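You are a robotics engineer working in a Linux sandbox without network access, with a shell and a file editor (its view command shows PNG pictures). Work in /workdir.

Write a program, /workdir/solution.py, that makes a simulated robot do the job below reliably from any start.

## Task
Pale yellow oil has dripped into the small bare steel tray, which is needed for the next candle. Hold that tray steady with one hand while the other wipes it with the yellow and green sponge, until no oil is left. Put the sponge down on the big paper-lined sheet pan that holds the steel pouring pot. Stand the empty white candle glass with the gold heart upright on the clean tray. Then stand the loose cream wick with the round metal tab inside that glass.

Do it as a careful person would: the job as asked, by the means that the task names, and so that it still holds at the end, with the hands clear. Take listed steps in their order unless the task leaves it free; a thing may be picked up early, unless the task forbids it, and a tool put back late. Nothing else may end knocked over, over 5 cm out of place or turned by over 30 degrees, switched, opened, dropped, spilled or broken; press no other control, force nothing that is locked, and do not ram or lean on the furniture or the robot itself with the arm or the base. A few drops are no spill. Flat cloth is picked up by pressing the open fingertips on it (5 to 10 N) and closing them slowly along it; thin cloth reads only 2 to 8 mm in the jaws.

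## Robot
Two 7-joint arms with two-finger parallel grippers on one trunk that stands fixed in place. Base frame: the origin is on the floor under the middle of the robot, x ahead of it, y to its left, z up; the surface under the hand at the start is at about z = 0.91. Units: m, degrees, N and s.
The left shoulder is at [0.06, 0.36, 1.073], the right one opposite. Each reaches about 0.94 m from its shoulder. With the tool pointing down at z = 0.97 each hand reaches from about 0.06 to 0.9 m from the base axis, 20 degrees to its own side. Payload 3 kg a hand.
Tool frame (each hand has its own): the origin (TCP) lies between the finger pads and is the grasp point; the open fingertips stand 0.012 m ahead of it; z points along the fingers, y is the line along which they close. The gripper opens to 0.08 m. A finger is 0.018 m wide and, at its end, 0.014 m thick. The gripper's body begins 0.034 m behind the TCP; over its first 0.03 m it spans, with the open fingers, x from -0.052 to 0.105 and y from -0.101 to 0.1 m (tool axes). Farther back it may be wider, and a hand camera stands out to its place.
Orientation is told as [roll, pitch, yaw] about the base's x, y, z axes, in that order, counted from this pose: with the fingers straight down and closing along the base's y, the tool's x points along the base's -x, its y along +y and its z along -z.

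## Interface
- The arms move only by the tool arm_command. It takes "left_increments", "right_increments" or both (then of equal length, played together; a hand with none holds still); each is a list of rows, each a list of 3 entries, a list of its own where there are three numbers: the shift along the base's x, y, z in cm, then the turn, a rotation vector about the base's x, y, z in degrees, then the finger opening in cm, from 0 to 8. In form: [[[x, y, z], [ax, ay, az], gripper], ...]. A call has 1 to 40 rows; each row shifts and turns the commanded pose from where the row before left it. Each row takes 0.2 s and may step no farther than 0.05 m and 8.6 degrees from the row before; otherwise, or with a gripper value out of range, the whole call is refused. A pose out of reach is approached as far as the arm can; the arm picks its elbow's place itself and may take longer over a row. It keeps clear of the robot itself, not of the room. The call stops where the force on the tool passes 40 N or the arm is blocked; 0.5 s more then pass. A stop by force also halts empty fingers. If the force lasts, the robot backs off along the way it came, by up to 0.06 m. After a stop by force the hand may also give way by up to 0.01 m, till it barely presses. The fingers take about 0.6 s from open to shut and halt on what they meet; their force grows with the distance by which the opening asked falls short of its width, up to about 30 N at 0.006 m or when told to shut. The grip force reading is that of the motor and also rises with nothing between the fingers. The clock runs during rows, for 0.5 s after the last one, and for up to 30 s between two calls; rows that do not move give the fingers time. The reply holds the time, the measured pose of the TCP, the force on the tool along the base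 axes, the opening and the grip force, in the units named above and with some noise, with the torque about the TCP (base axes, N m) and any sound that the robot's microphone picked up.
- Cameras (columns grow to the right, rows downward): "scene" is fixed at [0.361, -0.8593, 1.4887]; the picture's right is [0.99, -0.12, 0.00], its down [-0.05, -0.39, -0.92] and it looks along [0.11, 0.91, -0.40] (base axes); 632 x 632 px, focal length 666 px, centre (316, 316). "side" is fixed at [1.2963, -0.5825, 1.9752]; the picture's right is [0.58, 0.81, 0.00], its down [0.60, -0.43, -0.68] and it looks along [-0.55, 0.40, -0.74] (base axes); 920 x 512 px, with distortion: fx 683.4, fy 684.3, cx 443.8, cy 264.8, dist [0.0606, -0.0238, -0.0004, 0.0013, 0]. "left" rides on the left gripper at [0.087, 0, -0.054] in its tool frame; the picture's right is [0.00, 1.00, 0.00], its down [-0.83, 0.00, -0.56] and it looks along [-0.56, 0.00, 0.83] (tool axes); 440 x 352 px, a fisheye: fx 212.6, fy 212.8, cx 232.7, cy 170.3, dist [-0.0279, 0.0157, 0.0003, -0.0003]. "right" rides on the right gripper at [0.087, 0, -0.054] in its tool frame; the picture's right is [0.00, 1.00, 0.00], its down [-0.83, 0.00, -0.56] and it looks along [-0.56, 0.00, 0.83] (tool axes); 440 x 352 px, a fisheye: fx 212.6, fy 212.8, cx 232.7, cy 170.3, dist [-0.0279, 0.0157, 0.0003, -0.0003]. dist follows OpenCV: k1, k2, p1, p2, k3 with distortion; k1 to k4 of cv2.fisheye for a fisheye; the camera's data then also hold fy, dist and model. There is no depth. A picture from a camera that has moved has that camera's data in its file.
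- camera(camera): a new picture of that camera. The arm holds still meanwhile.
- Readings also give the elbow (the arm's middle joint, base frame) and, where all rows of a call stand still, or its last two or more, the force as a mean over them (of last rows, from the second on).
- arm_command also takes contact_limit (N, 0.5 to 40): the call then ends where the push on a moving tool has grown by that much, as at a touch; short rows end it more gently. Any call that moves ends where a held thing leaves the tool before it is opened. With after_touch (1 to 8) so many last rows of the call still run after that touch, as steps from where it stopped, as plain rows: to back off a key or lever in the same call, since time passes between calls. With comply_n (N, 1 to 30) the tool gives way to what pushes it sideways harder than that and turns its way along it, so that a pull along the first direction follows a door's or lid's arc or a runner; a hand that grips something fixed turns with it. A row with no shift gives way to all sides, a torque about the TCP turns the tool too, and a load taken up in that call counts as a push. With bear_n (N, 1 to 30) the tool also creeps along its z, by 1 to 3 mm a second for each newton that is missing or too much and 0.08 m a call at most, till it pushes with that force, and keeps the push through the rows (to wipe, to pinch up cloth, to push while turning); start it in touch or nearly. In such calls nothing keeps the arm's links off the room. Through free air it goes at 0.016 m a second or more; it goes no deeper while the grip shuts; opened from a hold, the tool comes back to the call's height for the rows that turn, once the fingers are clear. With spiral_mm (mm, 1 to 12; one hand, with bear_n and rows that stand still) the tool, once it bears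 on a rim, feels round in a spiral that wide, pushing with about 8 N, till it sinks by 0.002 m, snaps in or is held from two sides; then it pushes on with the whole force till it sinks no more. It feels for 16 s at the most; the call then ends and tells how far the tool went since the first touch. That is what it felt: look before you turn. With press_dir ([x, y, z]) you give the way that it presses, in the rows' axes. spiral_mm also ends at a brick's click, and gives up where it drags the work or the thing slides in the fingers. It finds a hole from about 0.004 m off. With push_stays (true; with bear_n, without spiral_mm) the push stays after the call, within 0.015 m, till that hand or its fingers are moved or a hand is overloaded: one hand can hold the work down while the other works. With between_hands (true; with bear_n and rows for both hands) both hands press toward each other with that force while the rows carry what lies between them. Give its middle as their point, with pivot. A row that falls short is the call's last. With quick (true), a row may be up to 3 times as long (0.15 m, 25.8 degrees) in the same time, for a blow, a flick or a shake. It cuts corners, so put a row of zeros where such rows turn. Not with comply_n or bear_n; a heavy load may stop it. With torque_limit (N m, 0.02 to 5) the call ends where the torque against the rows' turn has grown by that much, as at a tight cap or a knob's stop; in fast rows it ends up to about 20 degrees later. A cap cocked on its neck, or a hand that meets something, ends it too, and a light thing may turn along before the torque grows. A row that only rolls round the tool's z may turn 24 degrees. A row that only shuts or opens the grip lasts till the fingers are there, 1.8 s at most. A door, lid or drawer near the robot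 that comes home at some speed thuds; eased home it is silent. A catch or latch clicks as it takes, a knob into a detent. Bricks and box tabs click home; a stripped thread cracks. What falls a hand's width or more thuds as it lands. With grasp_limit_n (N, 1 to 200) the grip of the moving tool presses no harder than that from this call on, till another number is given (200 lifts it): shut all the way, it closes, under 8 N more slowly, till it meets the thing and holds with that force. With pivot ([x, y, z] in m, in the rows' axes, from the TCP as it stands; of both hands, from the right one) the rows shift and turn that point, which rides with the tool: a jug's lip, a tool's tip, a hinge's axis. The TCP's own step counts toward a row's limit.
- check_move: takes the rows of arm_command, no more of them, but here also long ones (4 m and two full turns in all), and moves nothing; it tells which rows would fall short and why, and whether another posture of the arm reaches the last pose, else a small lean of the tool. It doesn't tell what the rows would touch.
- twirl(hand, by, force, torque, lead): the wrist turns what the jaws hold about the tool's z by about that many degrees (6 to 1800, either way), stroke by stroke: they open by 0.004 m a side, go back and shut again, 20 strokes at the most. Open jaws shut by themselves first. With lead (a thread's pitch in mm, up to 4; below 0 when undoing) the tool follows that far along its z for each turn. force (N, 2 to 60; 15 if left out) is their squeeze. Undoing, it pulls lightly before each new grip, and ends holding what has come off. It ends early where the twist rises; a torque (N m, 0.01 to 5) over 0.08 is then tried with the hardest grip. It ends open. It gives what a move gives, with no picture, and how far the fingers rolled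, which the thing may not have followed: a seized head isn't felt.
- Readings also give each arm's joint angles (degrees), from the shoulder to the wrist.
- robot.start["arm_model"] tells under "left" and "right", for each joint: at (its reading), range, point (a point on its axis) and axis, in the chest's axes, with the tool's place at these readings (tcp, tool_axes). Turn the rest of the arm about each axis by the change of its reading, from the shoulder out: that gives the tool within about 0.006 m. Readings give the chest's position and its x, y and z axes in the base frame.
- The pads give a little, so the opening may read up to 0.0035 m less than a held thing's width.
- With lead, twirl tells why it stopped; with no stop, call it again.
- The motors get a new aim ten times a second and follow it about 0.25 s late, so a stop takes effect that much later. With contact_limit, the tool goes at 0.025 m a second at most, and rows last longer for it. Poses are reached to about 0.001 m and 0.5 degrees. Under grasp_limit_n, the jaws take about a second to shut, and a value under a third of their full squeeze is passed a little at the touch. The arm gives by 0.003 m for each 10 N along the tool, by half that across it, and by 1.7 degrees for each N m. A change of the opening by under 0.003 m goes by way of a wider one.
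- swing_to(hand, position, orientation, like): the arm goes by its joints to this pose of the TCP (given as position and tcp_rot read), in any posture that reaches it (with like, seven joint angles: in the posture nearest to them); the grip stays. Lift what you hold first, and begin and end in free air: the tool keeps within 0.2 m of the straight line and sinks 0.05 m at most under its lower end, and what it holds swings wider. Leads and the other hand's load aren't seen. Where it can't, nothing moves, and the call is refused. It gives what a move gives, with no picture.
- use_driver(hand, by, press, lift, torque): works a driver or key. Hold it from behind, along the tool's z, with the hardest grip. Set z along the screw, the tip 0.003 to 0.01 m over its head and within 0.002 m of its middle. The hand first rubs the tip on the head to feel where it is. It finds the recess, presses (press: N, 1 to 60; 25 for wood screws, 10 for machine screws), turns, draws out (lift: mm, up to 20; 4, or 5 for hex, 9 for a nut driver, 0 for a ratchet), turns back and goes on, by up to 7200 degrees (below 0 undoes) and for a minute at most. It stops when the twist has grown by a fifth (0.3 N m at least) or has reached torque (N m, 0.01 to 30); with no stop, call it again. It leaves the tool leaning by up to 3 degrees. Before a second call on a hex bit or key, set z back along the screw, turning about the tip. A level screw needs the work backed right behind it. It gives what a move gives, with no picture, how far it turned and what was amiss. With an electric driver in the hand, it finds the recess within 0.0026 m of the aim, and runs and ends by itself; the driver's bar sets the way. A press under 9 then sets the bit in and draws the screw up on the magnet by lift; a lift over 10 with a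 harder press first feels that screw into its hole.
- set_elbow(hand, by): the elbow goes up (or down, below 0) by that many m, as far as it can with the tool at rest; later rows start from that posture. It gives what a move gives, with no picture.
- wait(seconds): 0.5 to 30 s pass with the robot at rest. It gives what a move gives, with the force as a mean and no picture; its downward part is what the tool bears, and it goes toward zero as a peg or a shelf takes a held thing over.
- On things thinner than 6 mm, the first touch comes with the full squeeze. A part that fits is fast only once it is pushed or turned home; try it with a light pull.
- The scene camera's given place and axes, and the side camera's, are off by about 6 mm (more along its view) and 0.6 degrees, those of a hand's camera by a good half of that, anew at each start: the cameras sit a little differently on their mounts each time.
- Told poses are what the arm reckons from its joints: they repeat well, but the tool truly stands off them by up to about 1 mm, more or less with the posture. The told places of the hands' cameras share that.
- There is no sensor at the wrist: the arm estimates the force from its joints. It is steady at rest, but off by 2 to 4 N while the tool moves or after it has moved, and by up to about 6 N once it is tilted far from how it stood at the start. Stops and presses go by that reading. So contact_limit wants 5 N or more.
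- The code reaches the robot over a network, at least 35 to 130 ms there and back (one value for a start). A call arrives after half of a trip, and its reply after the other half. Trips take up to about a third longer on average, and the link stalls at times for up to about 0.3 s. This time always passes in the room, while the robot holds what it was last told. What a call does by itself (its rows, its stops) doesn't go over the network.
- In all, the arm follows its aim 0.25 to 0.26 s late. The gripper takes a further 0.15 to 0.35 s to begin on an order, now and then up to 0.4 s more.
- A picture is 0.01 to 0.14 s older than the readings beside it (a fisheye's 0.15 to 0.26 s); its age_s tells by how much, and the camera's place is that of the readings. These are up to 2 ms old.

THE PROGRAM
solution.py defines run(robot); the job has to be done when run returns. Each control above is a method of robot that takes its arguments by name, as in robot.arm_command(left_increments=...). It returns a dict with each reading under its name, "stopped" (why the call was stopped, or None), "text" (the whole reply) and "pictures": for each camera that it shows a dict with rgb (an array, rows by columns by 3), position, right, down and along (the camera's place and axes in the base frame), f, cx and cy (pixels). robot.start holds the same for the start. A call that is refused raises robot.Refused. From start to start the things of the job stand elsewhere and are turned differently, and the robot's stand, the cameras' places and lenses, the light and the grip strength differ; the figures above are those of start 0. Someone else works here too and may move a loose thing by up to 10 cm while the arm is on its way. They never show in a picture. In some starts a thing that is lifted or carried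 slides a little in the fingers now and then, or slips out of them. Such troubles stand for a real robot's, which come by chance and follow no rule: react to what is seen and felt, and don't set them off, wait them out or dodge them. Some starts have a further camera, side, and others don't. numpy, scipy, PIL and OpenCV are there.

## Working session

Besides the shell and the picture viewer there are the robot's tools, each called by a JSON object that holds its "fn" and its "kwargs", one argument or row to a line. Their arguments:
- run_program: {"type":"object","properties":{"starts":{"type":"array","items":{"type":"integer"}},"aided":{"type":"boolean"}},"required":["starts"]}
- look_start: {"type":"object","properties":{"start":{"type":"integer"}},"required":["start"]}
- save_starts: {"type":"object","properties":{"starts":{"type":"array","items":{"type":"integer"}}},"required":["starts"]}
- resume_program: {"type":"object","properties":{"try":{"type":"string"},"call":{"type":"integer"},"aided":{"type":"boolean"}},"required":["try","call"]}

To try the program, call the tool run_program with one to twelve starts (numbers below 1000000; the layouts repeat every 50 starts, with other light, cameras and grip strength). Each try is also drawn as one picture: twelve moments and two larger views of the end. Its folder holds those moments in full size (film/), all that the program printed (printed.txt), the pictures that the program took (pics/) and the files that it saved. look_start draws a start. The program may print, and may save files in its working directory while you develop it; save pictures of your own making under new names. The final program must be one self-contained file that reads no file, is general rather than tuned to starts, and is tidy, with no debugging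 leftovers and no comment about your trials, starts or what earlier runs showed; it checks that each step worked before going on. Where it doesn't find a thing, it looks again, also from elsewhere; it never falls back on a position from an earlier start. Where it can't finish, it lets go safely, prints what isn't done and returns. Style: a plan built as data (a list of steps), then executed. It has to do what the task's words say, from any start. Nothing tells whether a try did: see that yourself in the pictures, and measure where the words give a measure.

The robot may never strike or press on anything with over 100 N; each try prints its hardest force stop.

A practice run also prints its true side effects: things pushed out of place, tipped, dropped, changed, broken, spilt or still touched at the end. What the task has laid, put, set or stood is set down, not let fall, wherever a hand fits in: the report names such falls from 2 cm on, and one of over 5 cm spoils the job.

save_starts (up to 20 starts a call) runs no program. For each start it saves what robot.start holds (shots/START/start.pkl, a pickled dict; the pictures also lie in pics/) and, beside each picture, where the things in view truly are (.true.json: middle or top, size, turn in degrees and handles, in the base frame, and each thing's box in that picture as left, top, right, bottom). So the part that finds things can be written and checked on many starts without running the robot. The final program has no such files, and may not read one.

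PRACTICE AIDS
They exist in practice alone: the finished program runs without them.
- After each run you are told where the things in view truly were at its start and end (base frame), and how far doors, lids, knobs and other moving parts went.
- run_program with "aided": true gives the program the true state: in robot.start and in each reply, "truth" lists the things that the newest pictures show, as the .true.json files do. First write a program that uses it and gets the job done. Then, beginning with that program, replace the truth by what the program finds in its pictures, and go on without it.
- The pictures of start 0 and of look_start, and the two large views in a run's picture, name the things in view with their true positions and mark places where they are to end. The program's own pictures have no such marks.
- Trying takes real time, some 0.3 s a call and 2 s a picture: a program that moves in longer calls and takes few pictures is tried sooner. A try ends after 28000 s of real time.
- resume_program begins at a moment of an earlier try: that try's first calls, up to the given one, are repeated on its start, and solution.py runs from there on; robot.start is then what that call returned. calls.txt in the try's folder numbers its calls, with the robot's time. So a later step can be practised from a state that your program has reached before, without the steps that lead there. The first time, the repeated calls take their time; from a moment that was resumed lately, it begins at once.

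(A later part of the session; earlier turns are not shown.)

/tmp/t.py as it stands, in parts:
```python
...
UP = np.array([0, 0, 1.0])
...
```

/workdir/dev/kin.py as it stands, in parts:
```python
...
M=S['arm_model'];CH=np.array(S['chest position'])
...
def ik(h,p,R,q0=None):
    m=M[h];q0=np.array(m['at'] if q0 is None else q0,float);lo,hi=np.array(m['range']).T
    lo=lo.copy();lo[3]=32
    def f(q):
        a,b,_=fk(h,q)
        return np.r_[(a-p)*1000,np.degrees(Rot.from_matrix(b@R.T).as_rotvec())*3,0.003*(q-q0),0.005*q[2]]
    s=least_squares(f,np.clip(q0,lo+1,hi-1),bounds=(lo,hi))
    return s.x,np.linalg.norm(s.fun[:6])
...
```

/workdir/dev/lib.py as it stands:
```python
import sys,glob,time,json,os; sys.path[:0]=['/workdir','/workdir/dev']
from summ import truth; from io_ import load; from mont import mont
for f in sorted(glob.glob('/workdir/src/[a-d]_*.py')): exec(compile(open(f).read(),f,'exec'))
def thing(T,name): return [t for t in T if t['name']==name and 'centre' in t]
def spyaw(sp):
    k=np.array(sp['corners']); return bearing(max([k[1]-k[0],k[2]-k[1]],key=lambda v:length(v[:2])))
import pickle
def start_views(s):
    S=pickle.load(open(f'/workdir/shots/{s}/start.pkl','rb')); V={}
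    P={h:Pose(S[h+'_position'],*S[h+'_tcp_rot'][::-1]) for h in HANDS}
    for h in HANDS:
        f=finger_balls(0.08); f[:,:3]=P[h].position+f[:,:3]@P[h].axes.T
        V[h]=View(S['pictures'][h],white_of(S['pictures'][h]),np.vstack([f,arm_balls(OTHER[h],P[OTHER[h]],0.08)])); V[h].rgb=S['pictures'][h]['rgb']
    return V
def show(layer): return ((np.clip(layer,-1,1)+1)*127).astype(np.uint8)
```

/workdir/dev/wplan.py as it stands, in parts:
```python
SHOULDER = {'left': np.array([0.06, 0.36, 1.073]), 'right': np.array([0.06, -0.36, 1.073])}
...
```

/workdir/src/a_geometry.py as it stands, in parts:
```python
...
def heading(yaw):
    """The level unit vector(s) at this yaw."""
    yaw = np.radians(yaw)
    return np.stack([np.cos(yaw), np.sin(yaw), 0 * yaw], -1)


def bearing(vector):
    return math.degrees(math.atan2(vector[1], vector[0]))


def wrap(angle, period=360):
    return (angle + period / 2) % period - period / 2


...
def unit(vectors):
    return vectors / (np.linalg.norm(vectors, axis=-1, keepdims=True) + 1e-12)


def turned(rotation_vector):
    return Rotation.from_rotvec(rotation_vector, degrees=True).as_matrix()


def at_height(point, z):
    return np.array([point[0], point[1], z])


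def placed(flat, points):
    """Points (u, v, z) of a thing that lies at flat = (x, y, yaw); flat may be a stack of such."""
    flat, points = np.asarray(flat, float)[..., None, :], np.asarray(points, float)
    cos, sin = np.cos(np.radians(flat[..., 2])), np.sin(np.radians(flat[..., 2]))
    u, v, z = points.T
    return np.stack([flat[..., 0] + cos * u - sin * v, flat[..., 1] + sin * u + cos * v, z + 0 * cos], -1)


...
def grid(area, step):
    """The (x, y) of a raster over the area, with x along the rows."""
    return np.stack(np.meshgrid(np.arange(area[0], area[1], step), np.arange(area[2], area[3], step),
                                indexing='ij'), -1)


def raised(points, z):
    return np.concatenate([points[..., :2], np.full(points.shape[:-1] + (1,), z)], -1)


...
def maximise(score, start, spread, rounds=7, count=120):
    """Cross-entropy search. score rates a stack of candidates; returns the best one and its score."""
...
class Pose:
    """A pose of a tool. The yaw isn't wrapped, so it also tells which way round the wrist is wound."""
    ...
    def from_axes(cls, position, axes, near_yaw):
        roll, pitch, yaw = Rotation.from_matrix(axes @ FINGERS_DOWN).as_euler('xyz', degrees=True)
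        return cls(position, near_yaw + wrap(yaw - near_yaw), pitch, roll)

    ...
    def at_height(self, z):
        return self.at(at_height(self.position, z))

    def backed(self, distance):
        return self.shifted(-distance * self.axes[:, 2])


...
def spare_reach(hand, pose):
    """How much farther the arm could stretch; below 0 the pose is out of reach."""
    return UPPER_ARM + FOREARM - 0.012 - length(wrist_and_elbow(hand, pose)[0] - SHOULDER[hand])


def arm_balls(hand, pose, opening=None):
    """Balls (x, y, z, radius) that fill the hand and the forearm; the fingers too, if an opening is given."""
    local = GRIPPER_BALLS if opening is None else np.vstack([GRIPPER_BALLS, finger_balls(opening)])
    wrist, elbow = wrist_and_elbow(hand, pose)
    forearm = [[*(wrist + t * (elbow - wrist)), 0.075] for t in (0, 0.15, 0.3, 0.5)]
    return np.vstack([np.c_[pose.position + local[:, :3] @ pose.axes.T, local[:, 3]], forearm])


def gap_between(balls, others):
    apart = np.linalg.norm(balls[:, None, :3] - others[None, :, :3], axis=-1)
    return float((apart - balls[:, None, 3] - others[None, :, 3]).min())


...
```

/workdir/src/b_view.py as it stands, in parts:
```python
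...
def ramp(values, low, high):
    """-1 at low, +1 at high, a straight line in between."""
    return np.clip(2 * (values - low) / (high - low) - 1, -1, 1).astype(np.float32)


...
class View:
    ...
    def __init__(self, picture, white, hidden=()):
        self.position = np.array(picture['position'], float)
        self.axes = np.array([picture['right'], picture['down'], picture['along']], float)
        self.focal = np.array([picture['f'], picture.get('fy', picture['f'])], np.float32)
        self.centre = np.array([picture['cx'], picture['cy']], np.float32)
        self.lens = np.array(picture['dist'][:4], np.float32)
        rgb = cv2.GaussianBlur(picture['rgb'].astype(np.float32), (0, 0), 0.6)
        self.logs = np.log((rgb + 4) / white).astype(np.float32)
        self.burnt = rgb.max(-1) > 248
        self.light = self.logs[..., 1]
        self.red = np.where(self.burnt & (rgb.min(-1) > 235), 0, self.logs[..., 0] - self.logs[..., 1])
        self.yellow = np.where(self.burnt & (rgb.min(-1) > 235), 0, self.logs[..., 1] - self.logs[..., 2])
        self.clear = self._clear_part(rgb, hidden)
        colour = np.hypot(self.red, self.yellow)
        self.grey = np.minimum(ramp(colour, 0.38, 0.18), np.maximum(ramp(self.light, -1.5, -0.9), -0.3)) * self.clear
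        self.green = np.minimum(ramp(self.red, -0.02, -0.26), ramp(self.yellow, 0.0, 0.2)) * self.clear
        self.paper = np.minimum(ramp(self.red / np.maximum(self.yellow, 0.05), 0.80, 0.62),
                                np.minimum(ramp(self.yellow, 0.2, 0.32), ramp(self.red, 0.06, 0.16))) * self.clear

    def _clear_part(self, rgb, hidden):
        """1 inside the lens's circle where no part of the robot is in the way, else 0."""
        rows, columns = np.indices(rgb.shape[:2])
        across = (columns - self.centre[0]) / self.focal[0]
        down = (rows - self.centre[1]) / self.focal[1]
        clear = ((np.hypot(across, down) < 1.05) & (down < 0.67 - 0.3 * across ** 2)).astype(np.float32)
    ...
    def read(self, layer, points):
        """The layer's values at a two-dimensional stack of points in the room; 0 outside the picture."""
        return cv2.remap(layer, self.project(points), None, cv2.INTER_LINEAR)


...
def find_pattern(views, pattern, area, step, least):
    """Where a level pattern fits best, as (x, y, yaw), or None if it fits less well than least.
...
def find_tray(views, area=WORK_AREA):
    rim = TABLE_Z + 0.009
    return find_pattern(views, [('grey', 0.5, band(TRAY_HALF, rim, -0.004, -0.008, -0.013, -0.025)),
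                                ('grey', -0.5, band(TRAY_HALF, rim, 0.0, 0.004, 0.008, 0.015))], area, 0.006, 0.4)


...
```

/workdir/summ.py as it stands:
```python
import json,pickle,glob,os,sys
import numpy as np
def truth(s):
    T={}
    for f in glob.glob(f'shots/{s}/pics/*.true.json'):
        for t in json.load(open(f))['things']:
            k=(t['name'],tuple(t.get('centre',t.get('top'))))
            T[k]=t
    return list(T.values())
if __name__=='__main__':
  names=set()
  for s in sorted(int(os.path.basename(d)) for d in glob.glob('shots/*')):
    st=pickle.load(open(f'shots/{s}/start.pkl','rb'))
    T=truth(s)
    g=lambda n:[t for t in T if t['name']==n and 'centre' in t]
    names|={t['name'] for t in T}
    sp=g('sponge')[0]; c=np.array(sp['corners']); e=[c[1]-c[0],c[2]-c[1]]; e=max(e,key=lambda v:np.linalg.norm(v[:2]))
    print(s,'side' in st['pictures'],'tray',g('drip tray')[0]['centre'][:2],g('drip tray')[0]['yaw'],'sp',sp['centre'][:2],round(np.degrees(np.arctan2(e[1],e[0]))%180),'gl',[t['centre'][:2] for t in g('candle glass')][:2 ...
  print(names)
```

View /tmp/m.png

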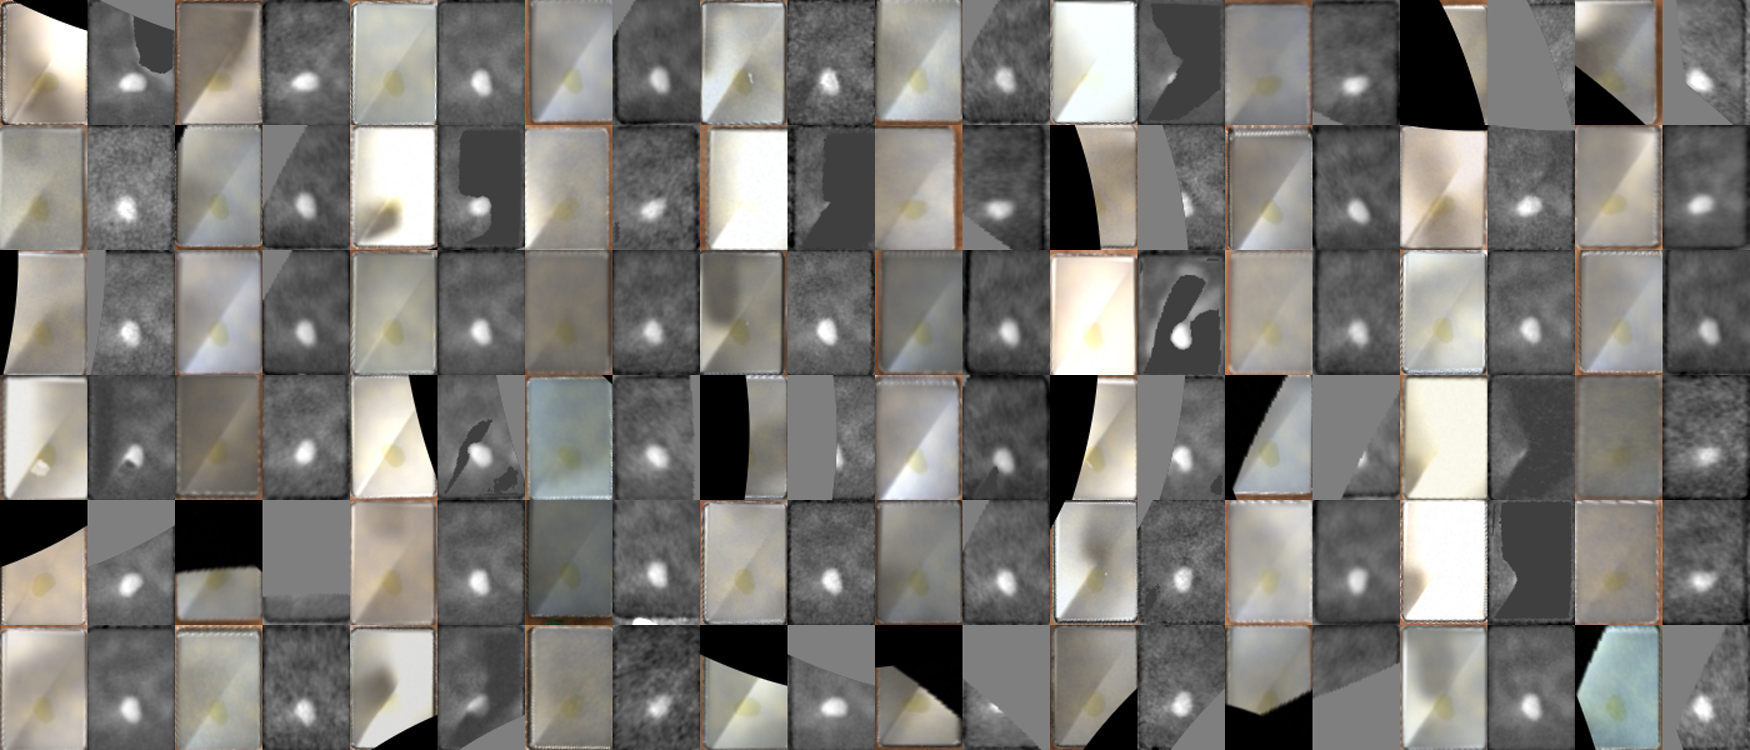

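```bash
cd /workdir; python - <<'E'
p='src/b_view.py'; s=open(p).read()
s=s.replace('''        self.burnt = rgb.max(-1) > 248
        self.light = self.logs[..., 1]
        self.red = np.where(self.burnt & (rgb.min(-1) > 235), 0, self.logs[..., 0] - self.logs[..., 1])
        self.yellow = np.where(self.burnt & (rgb.min(-1) > 235), 0, self.logs[..., 1] - self.logs[..., 2])
        self.clear = self._clear_part(rgb, hidden)
        colour = np.hypot(self.red, self.yellow)
        self.grey = np.minimum(ramp(colour, 0.38, 0.18), np.maximum(ramp(self.light, -1.5, -0.9), -0.3)) * self.clear
        self.green = np.minimum(ramp(self.red, -0.02, -0.26), ramp(self.yellow, 0.0, 0.2)) * self.clear
        self.paper = np.minimum(ramp(self.red / np.maximum(self.yellow, 0.05), 0.80, 0.62),
                                np.minimum(ramp(self.yellow, 0.2, 0.32), ramp(self.red, 0.06, 0.16))) * self.clear
''','''        self.clear = self._clear_part(rgb, hidden)
        self.unburnt = self.clear * (rgb.max(-1) < 235)
        light = self.logs[..., 1]
        red = (self.logs[..., 0] - light) * (rgb.min(-1) < 235)
        yellow = (light - self.logs[..., 2]) * (rgb.min(-1) < 235)
        self.oil = (yellow - red) * self.unburnt
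        self.black = ramp(light, -1.0, -1.5) * self.clear
        self.grey = np.minimum(ramp(np.maximum(red, yellow), 0.32, 0.14), np.maximum(-self.black, -0.3)) * self.clear
        self.green = np.minimum(ramp(red, -0.02, -0.26), ramp(yellow, 0.0, 0.2)) * self.clear
        self.paper = np.minimum(ramp(red / np.maximum(yellow, 0.05), 0.80, 0.62),
                                np.minimum(ramp(yellow, 0.2, 0.32), ramp(red, 0.06, 0.16))) * self.clear
''')
s+='''

def find_oil(views, tray):
    """The oily spots (u, v) on the tray's floor, and the share of the floor that could be judged."""
    step = 0.002
    half = TRAY_FLOOR_HALF - 0.004
    cells = grid((-half[0], half[0], -half[1], half[1]), step)
    points = placed(tray, raised(cells, FLOOR_Z).reshape(-1, 3)).reshape(cells.shape[:2] + (3,))
    total, weight = np.zeros(cells.shape[:2], np.float32), np.zeros(cells.shape[:2], np.float32)
    for view in views:
        fair = cv2.erode(np.float32((view.read(view.unburnt, points) > 0.99) & (view.read(view.green, points) < -0.2)),
                         np.ones((5, 5)))
        if fair.mean() > 0.2:
            oil = view.read(view.oil, points)
            total += (oil - np.median(oil[fair > 0])) * fair
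            weight += fair
    stain = cv2.GaussianBlur(total, (0, 0), 1.5) / np.maximum(cv2.GaussianBlur(weight, (0, 0), 1.5), 0.5)
    count, labels = cv2.connectedComponents(np.uint8(stain > 0.07))
    patches = [k for k in range(1, count) if (labels == k).sum() >= 12 and stain[labels == k].max() > 0.11]
    find_oil.stain = stain
    return cells[np.isin(labels, patches)], float((weight > 0).mean())


def cylinder_fit(view, centres, radius, foot, top, margin):
    """How well upright open cylinders at these centres fit the picture: (edge strength, greyness inside)."""
    away = unit(raised(centres - view.position[:2], 0))[:, None]
    aside = np.cross(UP, away)
    rim, base, heights = np.arange(0, 360, 12), np.arange(105, 260, 15), np.linspace(foot, top, 9)[1:-1]
    angles = np.radians(np.r_[rim, base, 90 + 0 * heights, 270 + 0 * heights])[:, None]
    middle = raised(centres, 0)[:, None] + np.r_[top + 0 * rim, foot + 0 * base, heights, heights][:, None] * UP
    outward = np.cos(angles) * away + np.sin(angles) * aside
    inner, outer = middle + (radius - margin) * outward, middle + (radius + margin) * outward
    clear = view.read(view.clear, inner) * view.read(view.clear, outer)
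    edges = np.tanh(np.abs(view.read(view.logs, inner) - view.read(view.logs, outer)).max(-1) / 0.25)
    grey = view.read(view.grey, middle + (radius - 0.006) * outward) + view.read(view.grey, middle + radius / 3 * outward)
    return (edges * clear).mean(1), grey.mean(1) / 2, view.read(view.grey, outer).mean(1), view.read(view.paper, inner).mean(1)


def find_cylinder(views, area, score, least):
    cells = grid(area, 0.006).reshape(-1, 2)
    rough = np.concatenate([score(part, 0.005) for part in np.array_split(cells, len(cells) // 2000 + 1)])
    centre, fit = maximise(lambda centres: score(centres, 0.002), cells[rough.argmax()], [0.004, 0.004], 4, 60)
    find_cylinder.fit = fit
    return centre if fit > least else None


def find_glass(views, area):
    """The (x, y) of the white glass, standing upright, or None."""
    def score(centres, margin):
        fits = [cylinder_fit(view, centres, GLASS_RADIUS - 0.001, FLOOR_Z + GLASS_FOOT, FLOOR_Z + GLASS_HEIGHT, margin)
                for view in views]
        return np.mean([0.5 * edges + 0.5 * grey - 0.15 * np.maximum(out, -0.5) for edges, grey, out, _ in fits], 0)

    return find_cylinder(views, area, score, 0.3)


def find_pot(views, area):
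    def score(centres, margin):
        fits = [cylinder_fit(view, centres, POT_RADIUS, FLOOR_Z + 0.003, FLOOR_Z + POT_HEIGHT, margin) for view in views]
        return np.mean([edges - 0.2 * np.maximum(grey, 0) - 0.3 * np.maximum(paper + 0.3, 0) for edges, grey, _, paper in fits], 0)

    return find_cylinder(views, area, score, 0.2)
'''
open(p,'w').write(s)
E
cat > dev/t3.py <<'E'
from lib import *
ims=[]
for s in range(30):
    V=start_views(s); T=truth(s); vs=list(V.values()); out=[]
    o=np.array(thing(T,'tabbed wick')[0]['centre'][:2])-[.749,-.077]
    tr=find_tray(vs); t=thing(T,'drip tray')[0]
    if tr is not None:
        tr[2]=t['yaw']+wrap(tr[2]-t['yaw'],180); oil,cov=find_oil(vs,tr); out.append('tray %.2f oil %d %s cov %.2f max %.2f'%(find_pattern.fit,len(oil),(oil.mean(0)*1000).round() if len(oil) else '',cov,find_oil.stain.max()))
    t0=time.time()
    A=(o[0]+.57,o[0]+.92,o[1]-.32,o[1]+.17)
    for w in(vs,vs[1:]):
        g=find_glass(w,A); out.append('glass %.2f %s'%(find_cylinder.fit,None if g is None else ((g-o-[.716,-.009])*1000).round()))
    for w in(vs,vs[1:]):
        g=find_pot(w,A); out.append('pot %.2f %s'%(find_cylinder.fit,None if g is None else ((g-o-[.819,.06])*1000).round()))
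    print(s,' | '.join(out),'%.2f'%(time.time()-t0))
E
python dev/t3.py
```

```text
0 tray 0.76 oil 285 [29. -1.] cov 1.00 max 0.20 | glass 0.79 [-1. -0.] | glass 0.82 [ 2. -3.] | pot 0.38 [-86. -80.] | pot 0.45 [-184.  -32.] 0.80
1 tray 0.74 oil 254 [29. -4.] cov 1.00 max 0.18 | glass 0.69 [ 1. -2.] | glass 0.71 [7. 3.] | pot 0.35 [-194.   34.] | pot 0.45 [-202.  -41.] 0.77
2 tray 0.77 oil 252 [30. -1.] cov 1.00 max 0.18 | glass 0.77 [-1.  2.] | glass 0.77 [ 6. -2.] | pot 0.34 [-216.    1.] | pot 0.42 [-198.  -49.] 0.80
3 tray 0.70 oil 267 [36. -6.] cov 1.00 max 0.20 | glass 0.67 [ 1. -3.] | glass 0.75 [ 1. -4.] | pot 0.31 [-62.  83.] | pot 0.43 [-200.  -44.] 0.74
4 glass 0.78 [-0. -1.] | glass 0.75 [1. 1.] | pot 0.41 [-221.  -27.] | pot 0.44 [-217.  -30.] 0.75
5 tray 0.63 oil 260 [32. -2.] cov 1.00 max 0.18 | glass 0.76 [ 1. -2.] | glass 0.82 [ 1. -2.] | pot 0.37 [-59. -88.] | pot 0.45 [-225.  -77.] 0.74
6 tray 0.79 oil 267 [36. -6.] cov 0.96 max 0.18 | glass 0.79 [-1.  1.] | glass 0.78 [1. 1.] | pot 0.35 [-117.   29.] | pot 0.44 [-199.  -41.] 0.73
7 tray 0.68 oil 291 [ 32. -20.] cov 0.94 max 0.20 | glass 0.65 [-1. -2.] | glass 0.75 [4. 5.] | pot 0.35 [-195.  -34.] | pot 0.44 [-227.  -77.] 0.73
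8 tray 0.80 oil 235 [28. -3.] cov 1.00 max 0.18 | glass 0.61 [-2.  2.] | glass 0.51 [-6. -7.] | pot 0.37 [-220.  -55.] | pot 0.43 [-222.  -70.] 0.75
9 tray 0.78 oil 270 [30. -2.] cov 1.00 max 0.19 | glass 0.75 [-5. -5.] | glass 0.79 [-9. -5.] | pot 0.33 [-247.    5.] | pot 0.41 [-209.  -55.] 0.77
10 tray 0.70 oil 254 [27. -4.] cov 0.97 max 0.18 | glass 0.77 [-1. -5.] | glass 0.77 [ 1. -5.] | pot 0.34 [-103.   35.] | pot 0.42 [-204.  -57.] 0.77
11 tray 0.80 oil 264 [29. -2.] cov 1.00 max 0.19 | glass 0.74 [-2. -0.] | glass 0.72 [-3. -3.] | pot 0.36 [-83. -81.] | pot 0.40 [-210.  -24.] 0.77
12 tray 0.70 oil 284 [29. -9.] cov 1.00 max 0.19 | glass 0.58 [-5. -1.] | glass 0.42 [-126.  -21.] | pot 0.33 [-197.  -20.] | pot 0.38 [-218.  -67.] 0.78
13 tray 0.76 oil 238 [29. -1.] cov 1.00 max 0.16 | glass 0.71 [ 4. -5.] | glass 0.69 [ 6. -4.] | pot 0.34 [-195.  -29.] | pot 0.40 [-198.  -35.] 0.78
14 tray 0.78 oil 238 [30. -3.] cov 1.00 max 0.16 | glass 0.65 [-4.  3.] | glass 0.78 [ 8. -2.] | pot 0.38 [-195.   41.] | pot 0.45 [-190.  -43.] 0.77
15 tray 0.79 oil 239 [30. -1.] cov 1.00 max 0.19 | glass 0.54 [-0. -7.] | glass 0.76 [ 3. -7.] | pot 0.38 [105. -52.] | pot 0.48 [ 88. -57.] 0.80
16 tray 0.65 oil 291 [31.  3.] cov 1.00 max 0.19 | glass 0.77 [ 2. -2.] | glass 0.79 [ 2. -2.] | pot 0.34 [-89.  48.] | pot 0.41 [-219.  -41.] 0.81
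17 tray 0.71 oil 168 [30. -2.] cov 0.88 max 0.16 | glass 0.71 [-4.  1.] | glass 0.76 [ -8. -11.] | pot 0.35 [-217.  -16.] | pot 0.43 [-215.  -56.] 0.83
18 tray 0.50 oil 184 [34. -3.] cov 0.55 max 0.20 | glass 0.76 [ 4. -0.] | glass 0.75 [5. 1.] | pot 0.37 [-215.  -38.] | pot 0.42 [-206.  -58.] 0.83
19 tray 0.81 oil 252 [29. -5.] cov 1.00 max 0.17 | glass 0.64 [-3. -0.] | glass 0.57 [-5. -2.] | pot 0.34 [-193.   66.] | pot 0.38 [-215.  -47.] 0.84
20 tray 0.47 oil 240 [29. -4.] cov 0.63 max 0.19 | glass 0.77 [ 1. -3.] | glass 0.73 [ 2. -0.] | pot 0.32 [79. 54.] | pot 0.44 [  83. -228.] 0.89
21 tray 0.67 oil 280 [29. -3.] cov 1.00 max 0.19 | glass 0.72 [-5. -1.] | glass 0.77 [7. 5.] | pot 0.37 [-183.  -23.] | pot 0.51 [-193.  -31.] 0.86
22 tray 0.82 oil 266 [31. -3.] cov 1.00 max 0.21 | glass 0.78 [-4.  2.] | glass 0.81 [ 2. -1.] | pot 0.38 [-188.   48.] | pot 0.48 [-198.  -42.] 0.91
23 tray 0.82 oil 255 [31. -2.] cov 1.00 max 0.19 | glass 0.78 [-3.  7.] | glass 0.77 [3. 1.] | pot 0.35 [-108.   34.] | pot 0.45 [-198.  -40.] 0.89
24 tray 0.80 oil 269 [32. -5.] cov 1.00 max 0.20 | glass 0.73 [6. 0.] | glass 0.72 [7. 0.] | pot 0.39 [-188.  -15.] | pot 0.42 [-202.  -15.] 0.89
25 tray 0.80 oil 262 [29. -2.] cov 1.00 max 0.19 | glass 0.75 [-2. -6.] | glass 0.79 [-3. -7.] | pot 0.32 [-99.  43.] | pot 0.43 [-208.  -49.] 0.84
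26 tray 0.70 oil 212 [29. -4.] cov 1.00 max 0.14 | glass 0.72 [-4.  2.] | glass 0.82 [-4. -8.] | pot 0.42 [-198.   52.] | pot 0.47 [-199.  -39.] 0.82
27 tray 0.43 oil 254 [27. -1.] cov 0.62 max 0.19 | glass 0.69 [-3.  3.] | glass 0.83 [-7. -4.] | pot 0.41 [-208.  -59.] | pot 0.50 [-208.  -59.] 0.83
28 tray 0.62 oil 268 [33. -0.] cov 0.88 max 0.20 | glass 0.81 [ 0. -4.] | glass 0.79 [ 3. -8.] | pot 0.32 [-96.  30.] | pot 0.50 [-232. -322.] 0.84
29 tray 0.78 oil 277 [30. -4.] cov 0.94 max 0.19 | glass 0.75 [ 1. -4.] | glass 0.76 [ 0. -6.] | pot 0.37 [-196.   53.] | pot 0.45 [-217.  -44.] 0.84
```

```bash
cd /workdir; cat > dev/t4.py <<'E'
from lib import *
import kin
print(kin.M['right']['range'],kin.M['left']['range'])
def lying(tab,yaw,side):
    z=unit(heading(yaw)-math.tan(math.radians(3))*UP); x=side*heading(yaw+90); return np.c_[x,np.cross(z,x),z]
bow=lambda s:np.array([np.polyval(WICK_BOW,s),0,s]); tan=lambda s:unit(bow(s+.004)-bow(s-.004))
print([ (s,round(math.degrees(math.atan2(tan(s)[0],tan(s)[2])),1)) for s in(.01,.03,.042,.05,.125,.135)])
for side in(-1,1):
  W=lying(0,0,side); o=np.array([0,0,.9225]); g=Pose(at_height(o+W@bow(.042),.928),bearing(W@tan(.042)),-12)
  Wt,ot=g.axes.T@W,g.axes.T@(o-g.position)
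  for H in([.48,-.17,1.04],[.48,-.08,1.06],[.48,-.02,1.07]):
    for pit in(-35,-45):
      for az in(70,90):
        ys=np.arange(20,150); y=ys[np.argmin([abs(bearing(Pose(H,y,pit).axes@Wt@tan(.135))-az) for y in ys])]
        r=Pose(H,y,pit); W2=r.axes@Wt; p=r.position+r.axes@ot+W2@bow(.135); z=-W2@tan(.135); x=W2[:,1]*(1 if W2[2,1]<0 else -1)
        l=Pose.from_axes(p,np.c_[x,np.cross(z,x),z],-90)
        qr,er=kin.ik('right',r.position,r.axes); ql,el=kin.ik('left',l.position,l.axes); qb,eb=kin.ik('left',l.backed(.06).position,l.axes)
        print(side,H,pit,az,y,'R',qr.round(),round(er,1),'L',l.angles.round(),ql.round(),round(el,1),qb[[3,5]].round(),'gap %.3f'%gap_between(arm_balls('right',r,0),arm_balls('left',l,.04)))
for p in([.745,-.19,.94],[.745,-.14,.94],[.695,-.19,.94],[.695,-.14,.94]):
  for y in(0,-15,-30):
    out=[]
    for e in(0,5,10):
      P=Pose(p,y,-18); d=unit(at_height(SHOULDER['left']-p,0)); P=Pose.from_axes(p,turned(e*np.cross(UP,d))@P.axes,y)
      out.append('%.3f/%.1f'%(spare_reach('left',P),kin.ik('left',P.position,P.axes)[1]))
    print(p,y,out)
E
python dev/t4.py
```

```text
[[-164.0, 164.0], [-99.0, 99.0], [-164.0, 164.0], [6.0, 174.0], [-164.0, 164.0], [-33.0, 179.0], [-209.0, 119.0]] [[-164.0, 164.0], [-99.0, 99.0], [-164.0, 164.0], [6.0, 174.0], [-164.0, 164.0], [-33.0, 179.0], [-209.0, 119.0]]
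[(0.01, 10.8), (0.03, 13.5), (0.042, 13.4), (0.05, 12.6), (0.125, -14.3), (0.135, -15.3)]
-1 [0.48, -0.17, 1.04] -35 70 40 R [ 37. -23. -11. 160.  25.   9. -38.] 0.0 L [-142.  -70.   31.] [  20.   19.   10.  109.   79.   70. -135.] 0.0 [110.  75.] gap 0.063
-1 [0.48, -0.17, 1.04] -35 90 60 R [ 29. -21.  -6. 154.  46.  26. -76.] 0.0 L [-122.  -70.   31.] [  28.    7.    7.  125.  100.   52. -141.] 0.0 [131.  57.] gap 0.063
-1 [0.48, -0.17, 1.04] -45 70 38 R [ 27. -20.   7. 154.  88.   5. -90.] 0.0 L [-143.  -60.   30.] [  22.   17.   11.  108.   71.   65. -134.] 0.0 [108.  71.] gap 0.063
-1 [0.48, -0.17, 1.04] -45 90 58 R [ 24. -21.  -1. 155.  73.  24. -98.] 0.0 L [-123.  -60.   30.] [  29.    5.    8.  123.   90.   45. -136.] 0.0 [128.  50.] gap 0.063
-1 [0.48, -0.08, 1.06] -35 70 40 R [ 37. -17.  -2. 152.  14.  10. -18.] 0.0 L [-142.  -70.   31.] [  13.   12.    7.  116.   75.   78. -137.] 0.0 [115.  84.] gap 0.063
-1 [0.48, -0.08, 1.06] -35 90 60 R [ 36. -16.  -2. 148.  42.  21. -62.] 0.0 L [-122.  -70.   31.] [  19.   -2.    5.  134.   93.   60. -139.] 0.0 [137.  66.] gap 0.063
-1 [0.48, -0.08, 1.06] -45 70 38 R [ 49. -16. -18. 158.  -6.  -7.  -1.] 0.0 L [-143.  -60.   30.] [  16.    9.    7.  115.   69.   73. -136.] 0.0 [114.  80.] gap 0.063
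-1 [0.48, -0.08, 1.06] -45 90 58 R [ 34. -16.   2. 148.  73.  16. -87.] 0.0 L [-123.  -60.   30.] [  22.   -4.    5.  132.   84.   54. -135.] 0.0 [135.  60.] gap 0.063
-1 [0.48, -0.02, 1.07] -35 70 40 R [ 36. -12.   3. 146.   5.  11.  -5.] 0.0 L [-142.  -70.   31.] [   8.    8.    5.  119.   72.   84. -138.] 0.0 [116.  90.] gap 0.063
-1 [0.48, -0.02, 1.07] -35 90 60 R [ 38. -11.   1. 142.  37.  19. -52.] 0.0 L [-122.  -70.   31.] [  14.   -6.    3.  137.   88.   67. -138.] 0.0 [139.  73.] gap 0.063
-1 [0.48, -0.02, 1.07] -45 70 38 R [ 35. -10.   2. 151.  -9.  -6.   9.] 0.0 L [-143.  -60.   30.] [  11.    5.    5.  118.   66.   79. -138.] 0.0 [115.  86.] gap 0.063
-1 [0.48, -0.02, 1.07] -45 90 58 R [ 40. -11.   4. 142.  69.  11. -79.] 0.0 L [-123.  -60.   30.] [  17.   -9.    3.  136.   79.   60. -135.] 0.0 [137.  67.] gap 0.063
1 [0.48, -0.17, 1.04] -35 70 100 R [  17.  -13.   -4.  141.   42.   57. -111.] 0.0 L [-78. -70. -31.] [  22.   12.    9.  119.   82.   70. -117.] 0.0 [120.  76.] gap 0.063
1 [0.48, -0.17, 1.04] -35 90 120 R [  14.   -7.   -2.  132.   35.   70. -125.] 0.0 L [-58. -70. -31.] [  30.    1.    8.  133.  104.   51. -122.] 0.0 [139.  56.] gap 0.063
1 [0.48, -0.17, 1.04] -45 70 102 R [  13.  -10.   -3.  139.   51.   64. -121.] 0.0 L [-77. -60. -30.] [  24.    9.    9.  118.   74.   65. -104.] 0.0 [118.  71.] gap 0.063
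1 [0.48, -0.17, 1.04] -45 90 122 R [  10.   -3.   -1.  129.   42.   78. -131.] 0.0 L [-57. -60. -30.] [  32.   -1.    9.  130.   93.   43. -105.] 0.0 [136.  49.] gap 0.063
1 [0.48, -0.08, 1.06] -35 70 100 R [  25.   -9.    0.  135.   44.   53. -102.] 0.0 L [-78. -70. -31.] [  15.    4.    5.  126.   76.   79. -118.] 0.0 [124.  85.] gap 0.063
1 [0.48, -0.08, 1.06] -35 90 120 R [  21.   -4.    2.  127.   38.   67. -116.] 0.0 L [-58. -70. -31.] [  22.   -9.    6.  142.   96.   59. -119.] 0.0 [145.  65.] gap 0.063
1 [0.48, -0.08, 1.06] -45 70 102 R [  21.   -8.    0.  135.   55.   59. -113.] 0.0 L [-77. -60. -30.] [  18.    1.    5.  125.   70.   73. -106.] 0.0 [123.  80.] gap 0.063
1 [0.48, -0.08, 1.06] -45 90 122 R [  17.   -1.    2.  125.   46.   74. -123.] 0.0 L [-57. -60. -30.] [  25.  -11.    6.  139.   86.   52. -103.] 0.0 [142.  59.] gap 0.063
1 [0.48, -0.02, 1.07] -35 70 100 R [ 28.  -6.   3. 130.  44.  51. -96.] 0.0 L [-78. -70. -31.] [  10.    1.    3.  128.   72.   85. -119.] 0.0 [125.  91.] gap 0.063
1 [0.48, -0.02, 1.07] -35 90 120 R [  25.   -0.    4.  122.   39.   65. -110.] 0.0 L [-58. -70. -31.] [  16.  -14.    3.  146.   89.   66. -118.] 0.0 [147.  72.] gap 0.063
1 [0.48, -0.02, 1.07] -45 70 102 R [  26.   -5.    3.  131.   56.   55. -108.] 0.0 L [-77. -60. -30.] [  13.   -3.    3.  128.   66.   79. -107.] 0.0 [124.  87.] gap 0.063
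1 [0.48, -0.02, 1.07] -45 90 122 R [  21.    2.    4.  121.   48.   71. -118.] 0.0 L [-57. -60. -30.] [  19.  -17.    3.  143.   80.   59. -103.] 0.0 [145.  66.] gap 0.063
[0.745, -0.19, 0.94] 0 ['-0.037/18.3', '-0.022/7.9', '-0.008/0.0']
[0.745, -0.19, 0.94] -15 ['-0.029/12.7', '-0.014/2.3', '-0.000/0.0']
[0.745, -0.19, 0.94] -30 ['-0.024/9.7', '-0.010/0.0', '0.004/0.0']
[0.745, -0.14, 0.94] 0 ['-0.005/0.0', '0.010/0.0', '0.024/0.0']
[0.745, -0.14, 0.94] -15 ['0.003/0.0', '0.018/0.0', '0.031/0.0']
[0.745, -0.14, 0.94] -30 ['0.006/0.0', '0.021/0.0', '0.034/0.0']
[0.695, -0.19, 0.94] 0 ['-0.001/0.0', '0.015/0.0', '0.029/0.0']
[0.695, -0.19, 0.94] -15 ['0.008/0.0', '0.024/0.0', '0.037/0.0']
[0.695, -0.19, 0.94] -30 ['0.014/0.0', '0.028/0.0', '0.042/0.0']
[0.695, -0.14, 0.94] 0 ['0.033/0.0', '0.048/0.0', '0.062/0.0']
[0.695, -0.14, 0.94] -15 ['0.041/0.0', '0.056/0.0', '0.070/0.0']
[0.695, -0.14, 0.94] -30 ['0.046/0.0', '0.061/0.0', '0.074/0.0']
```

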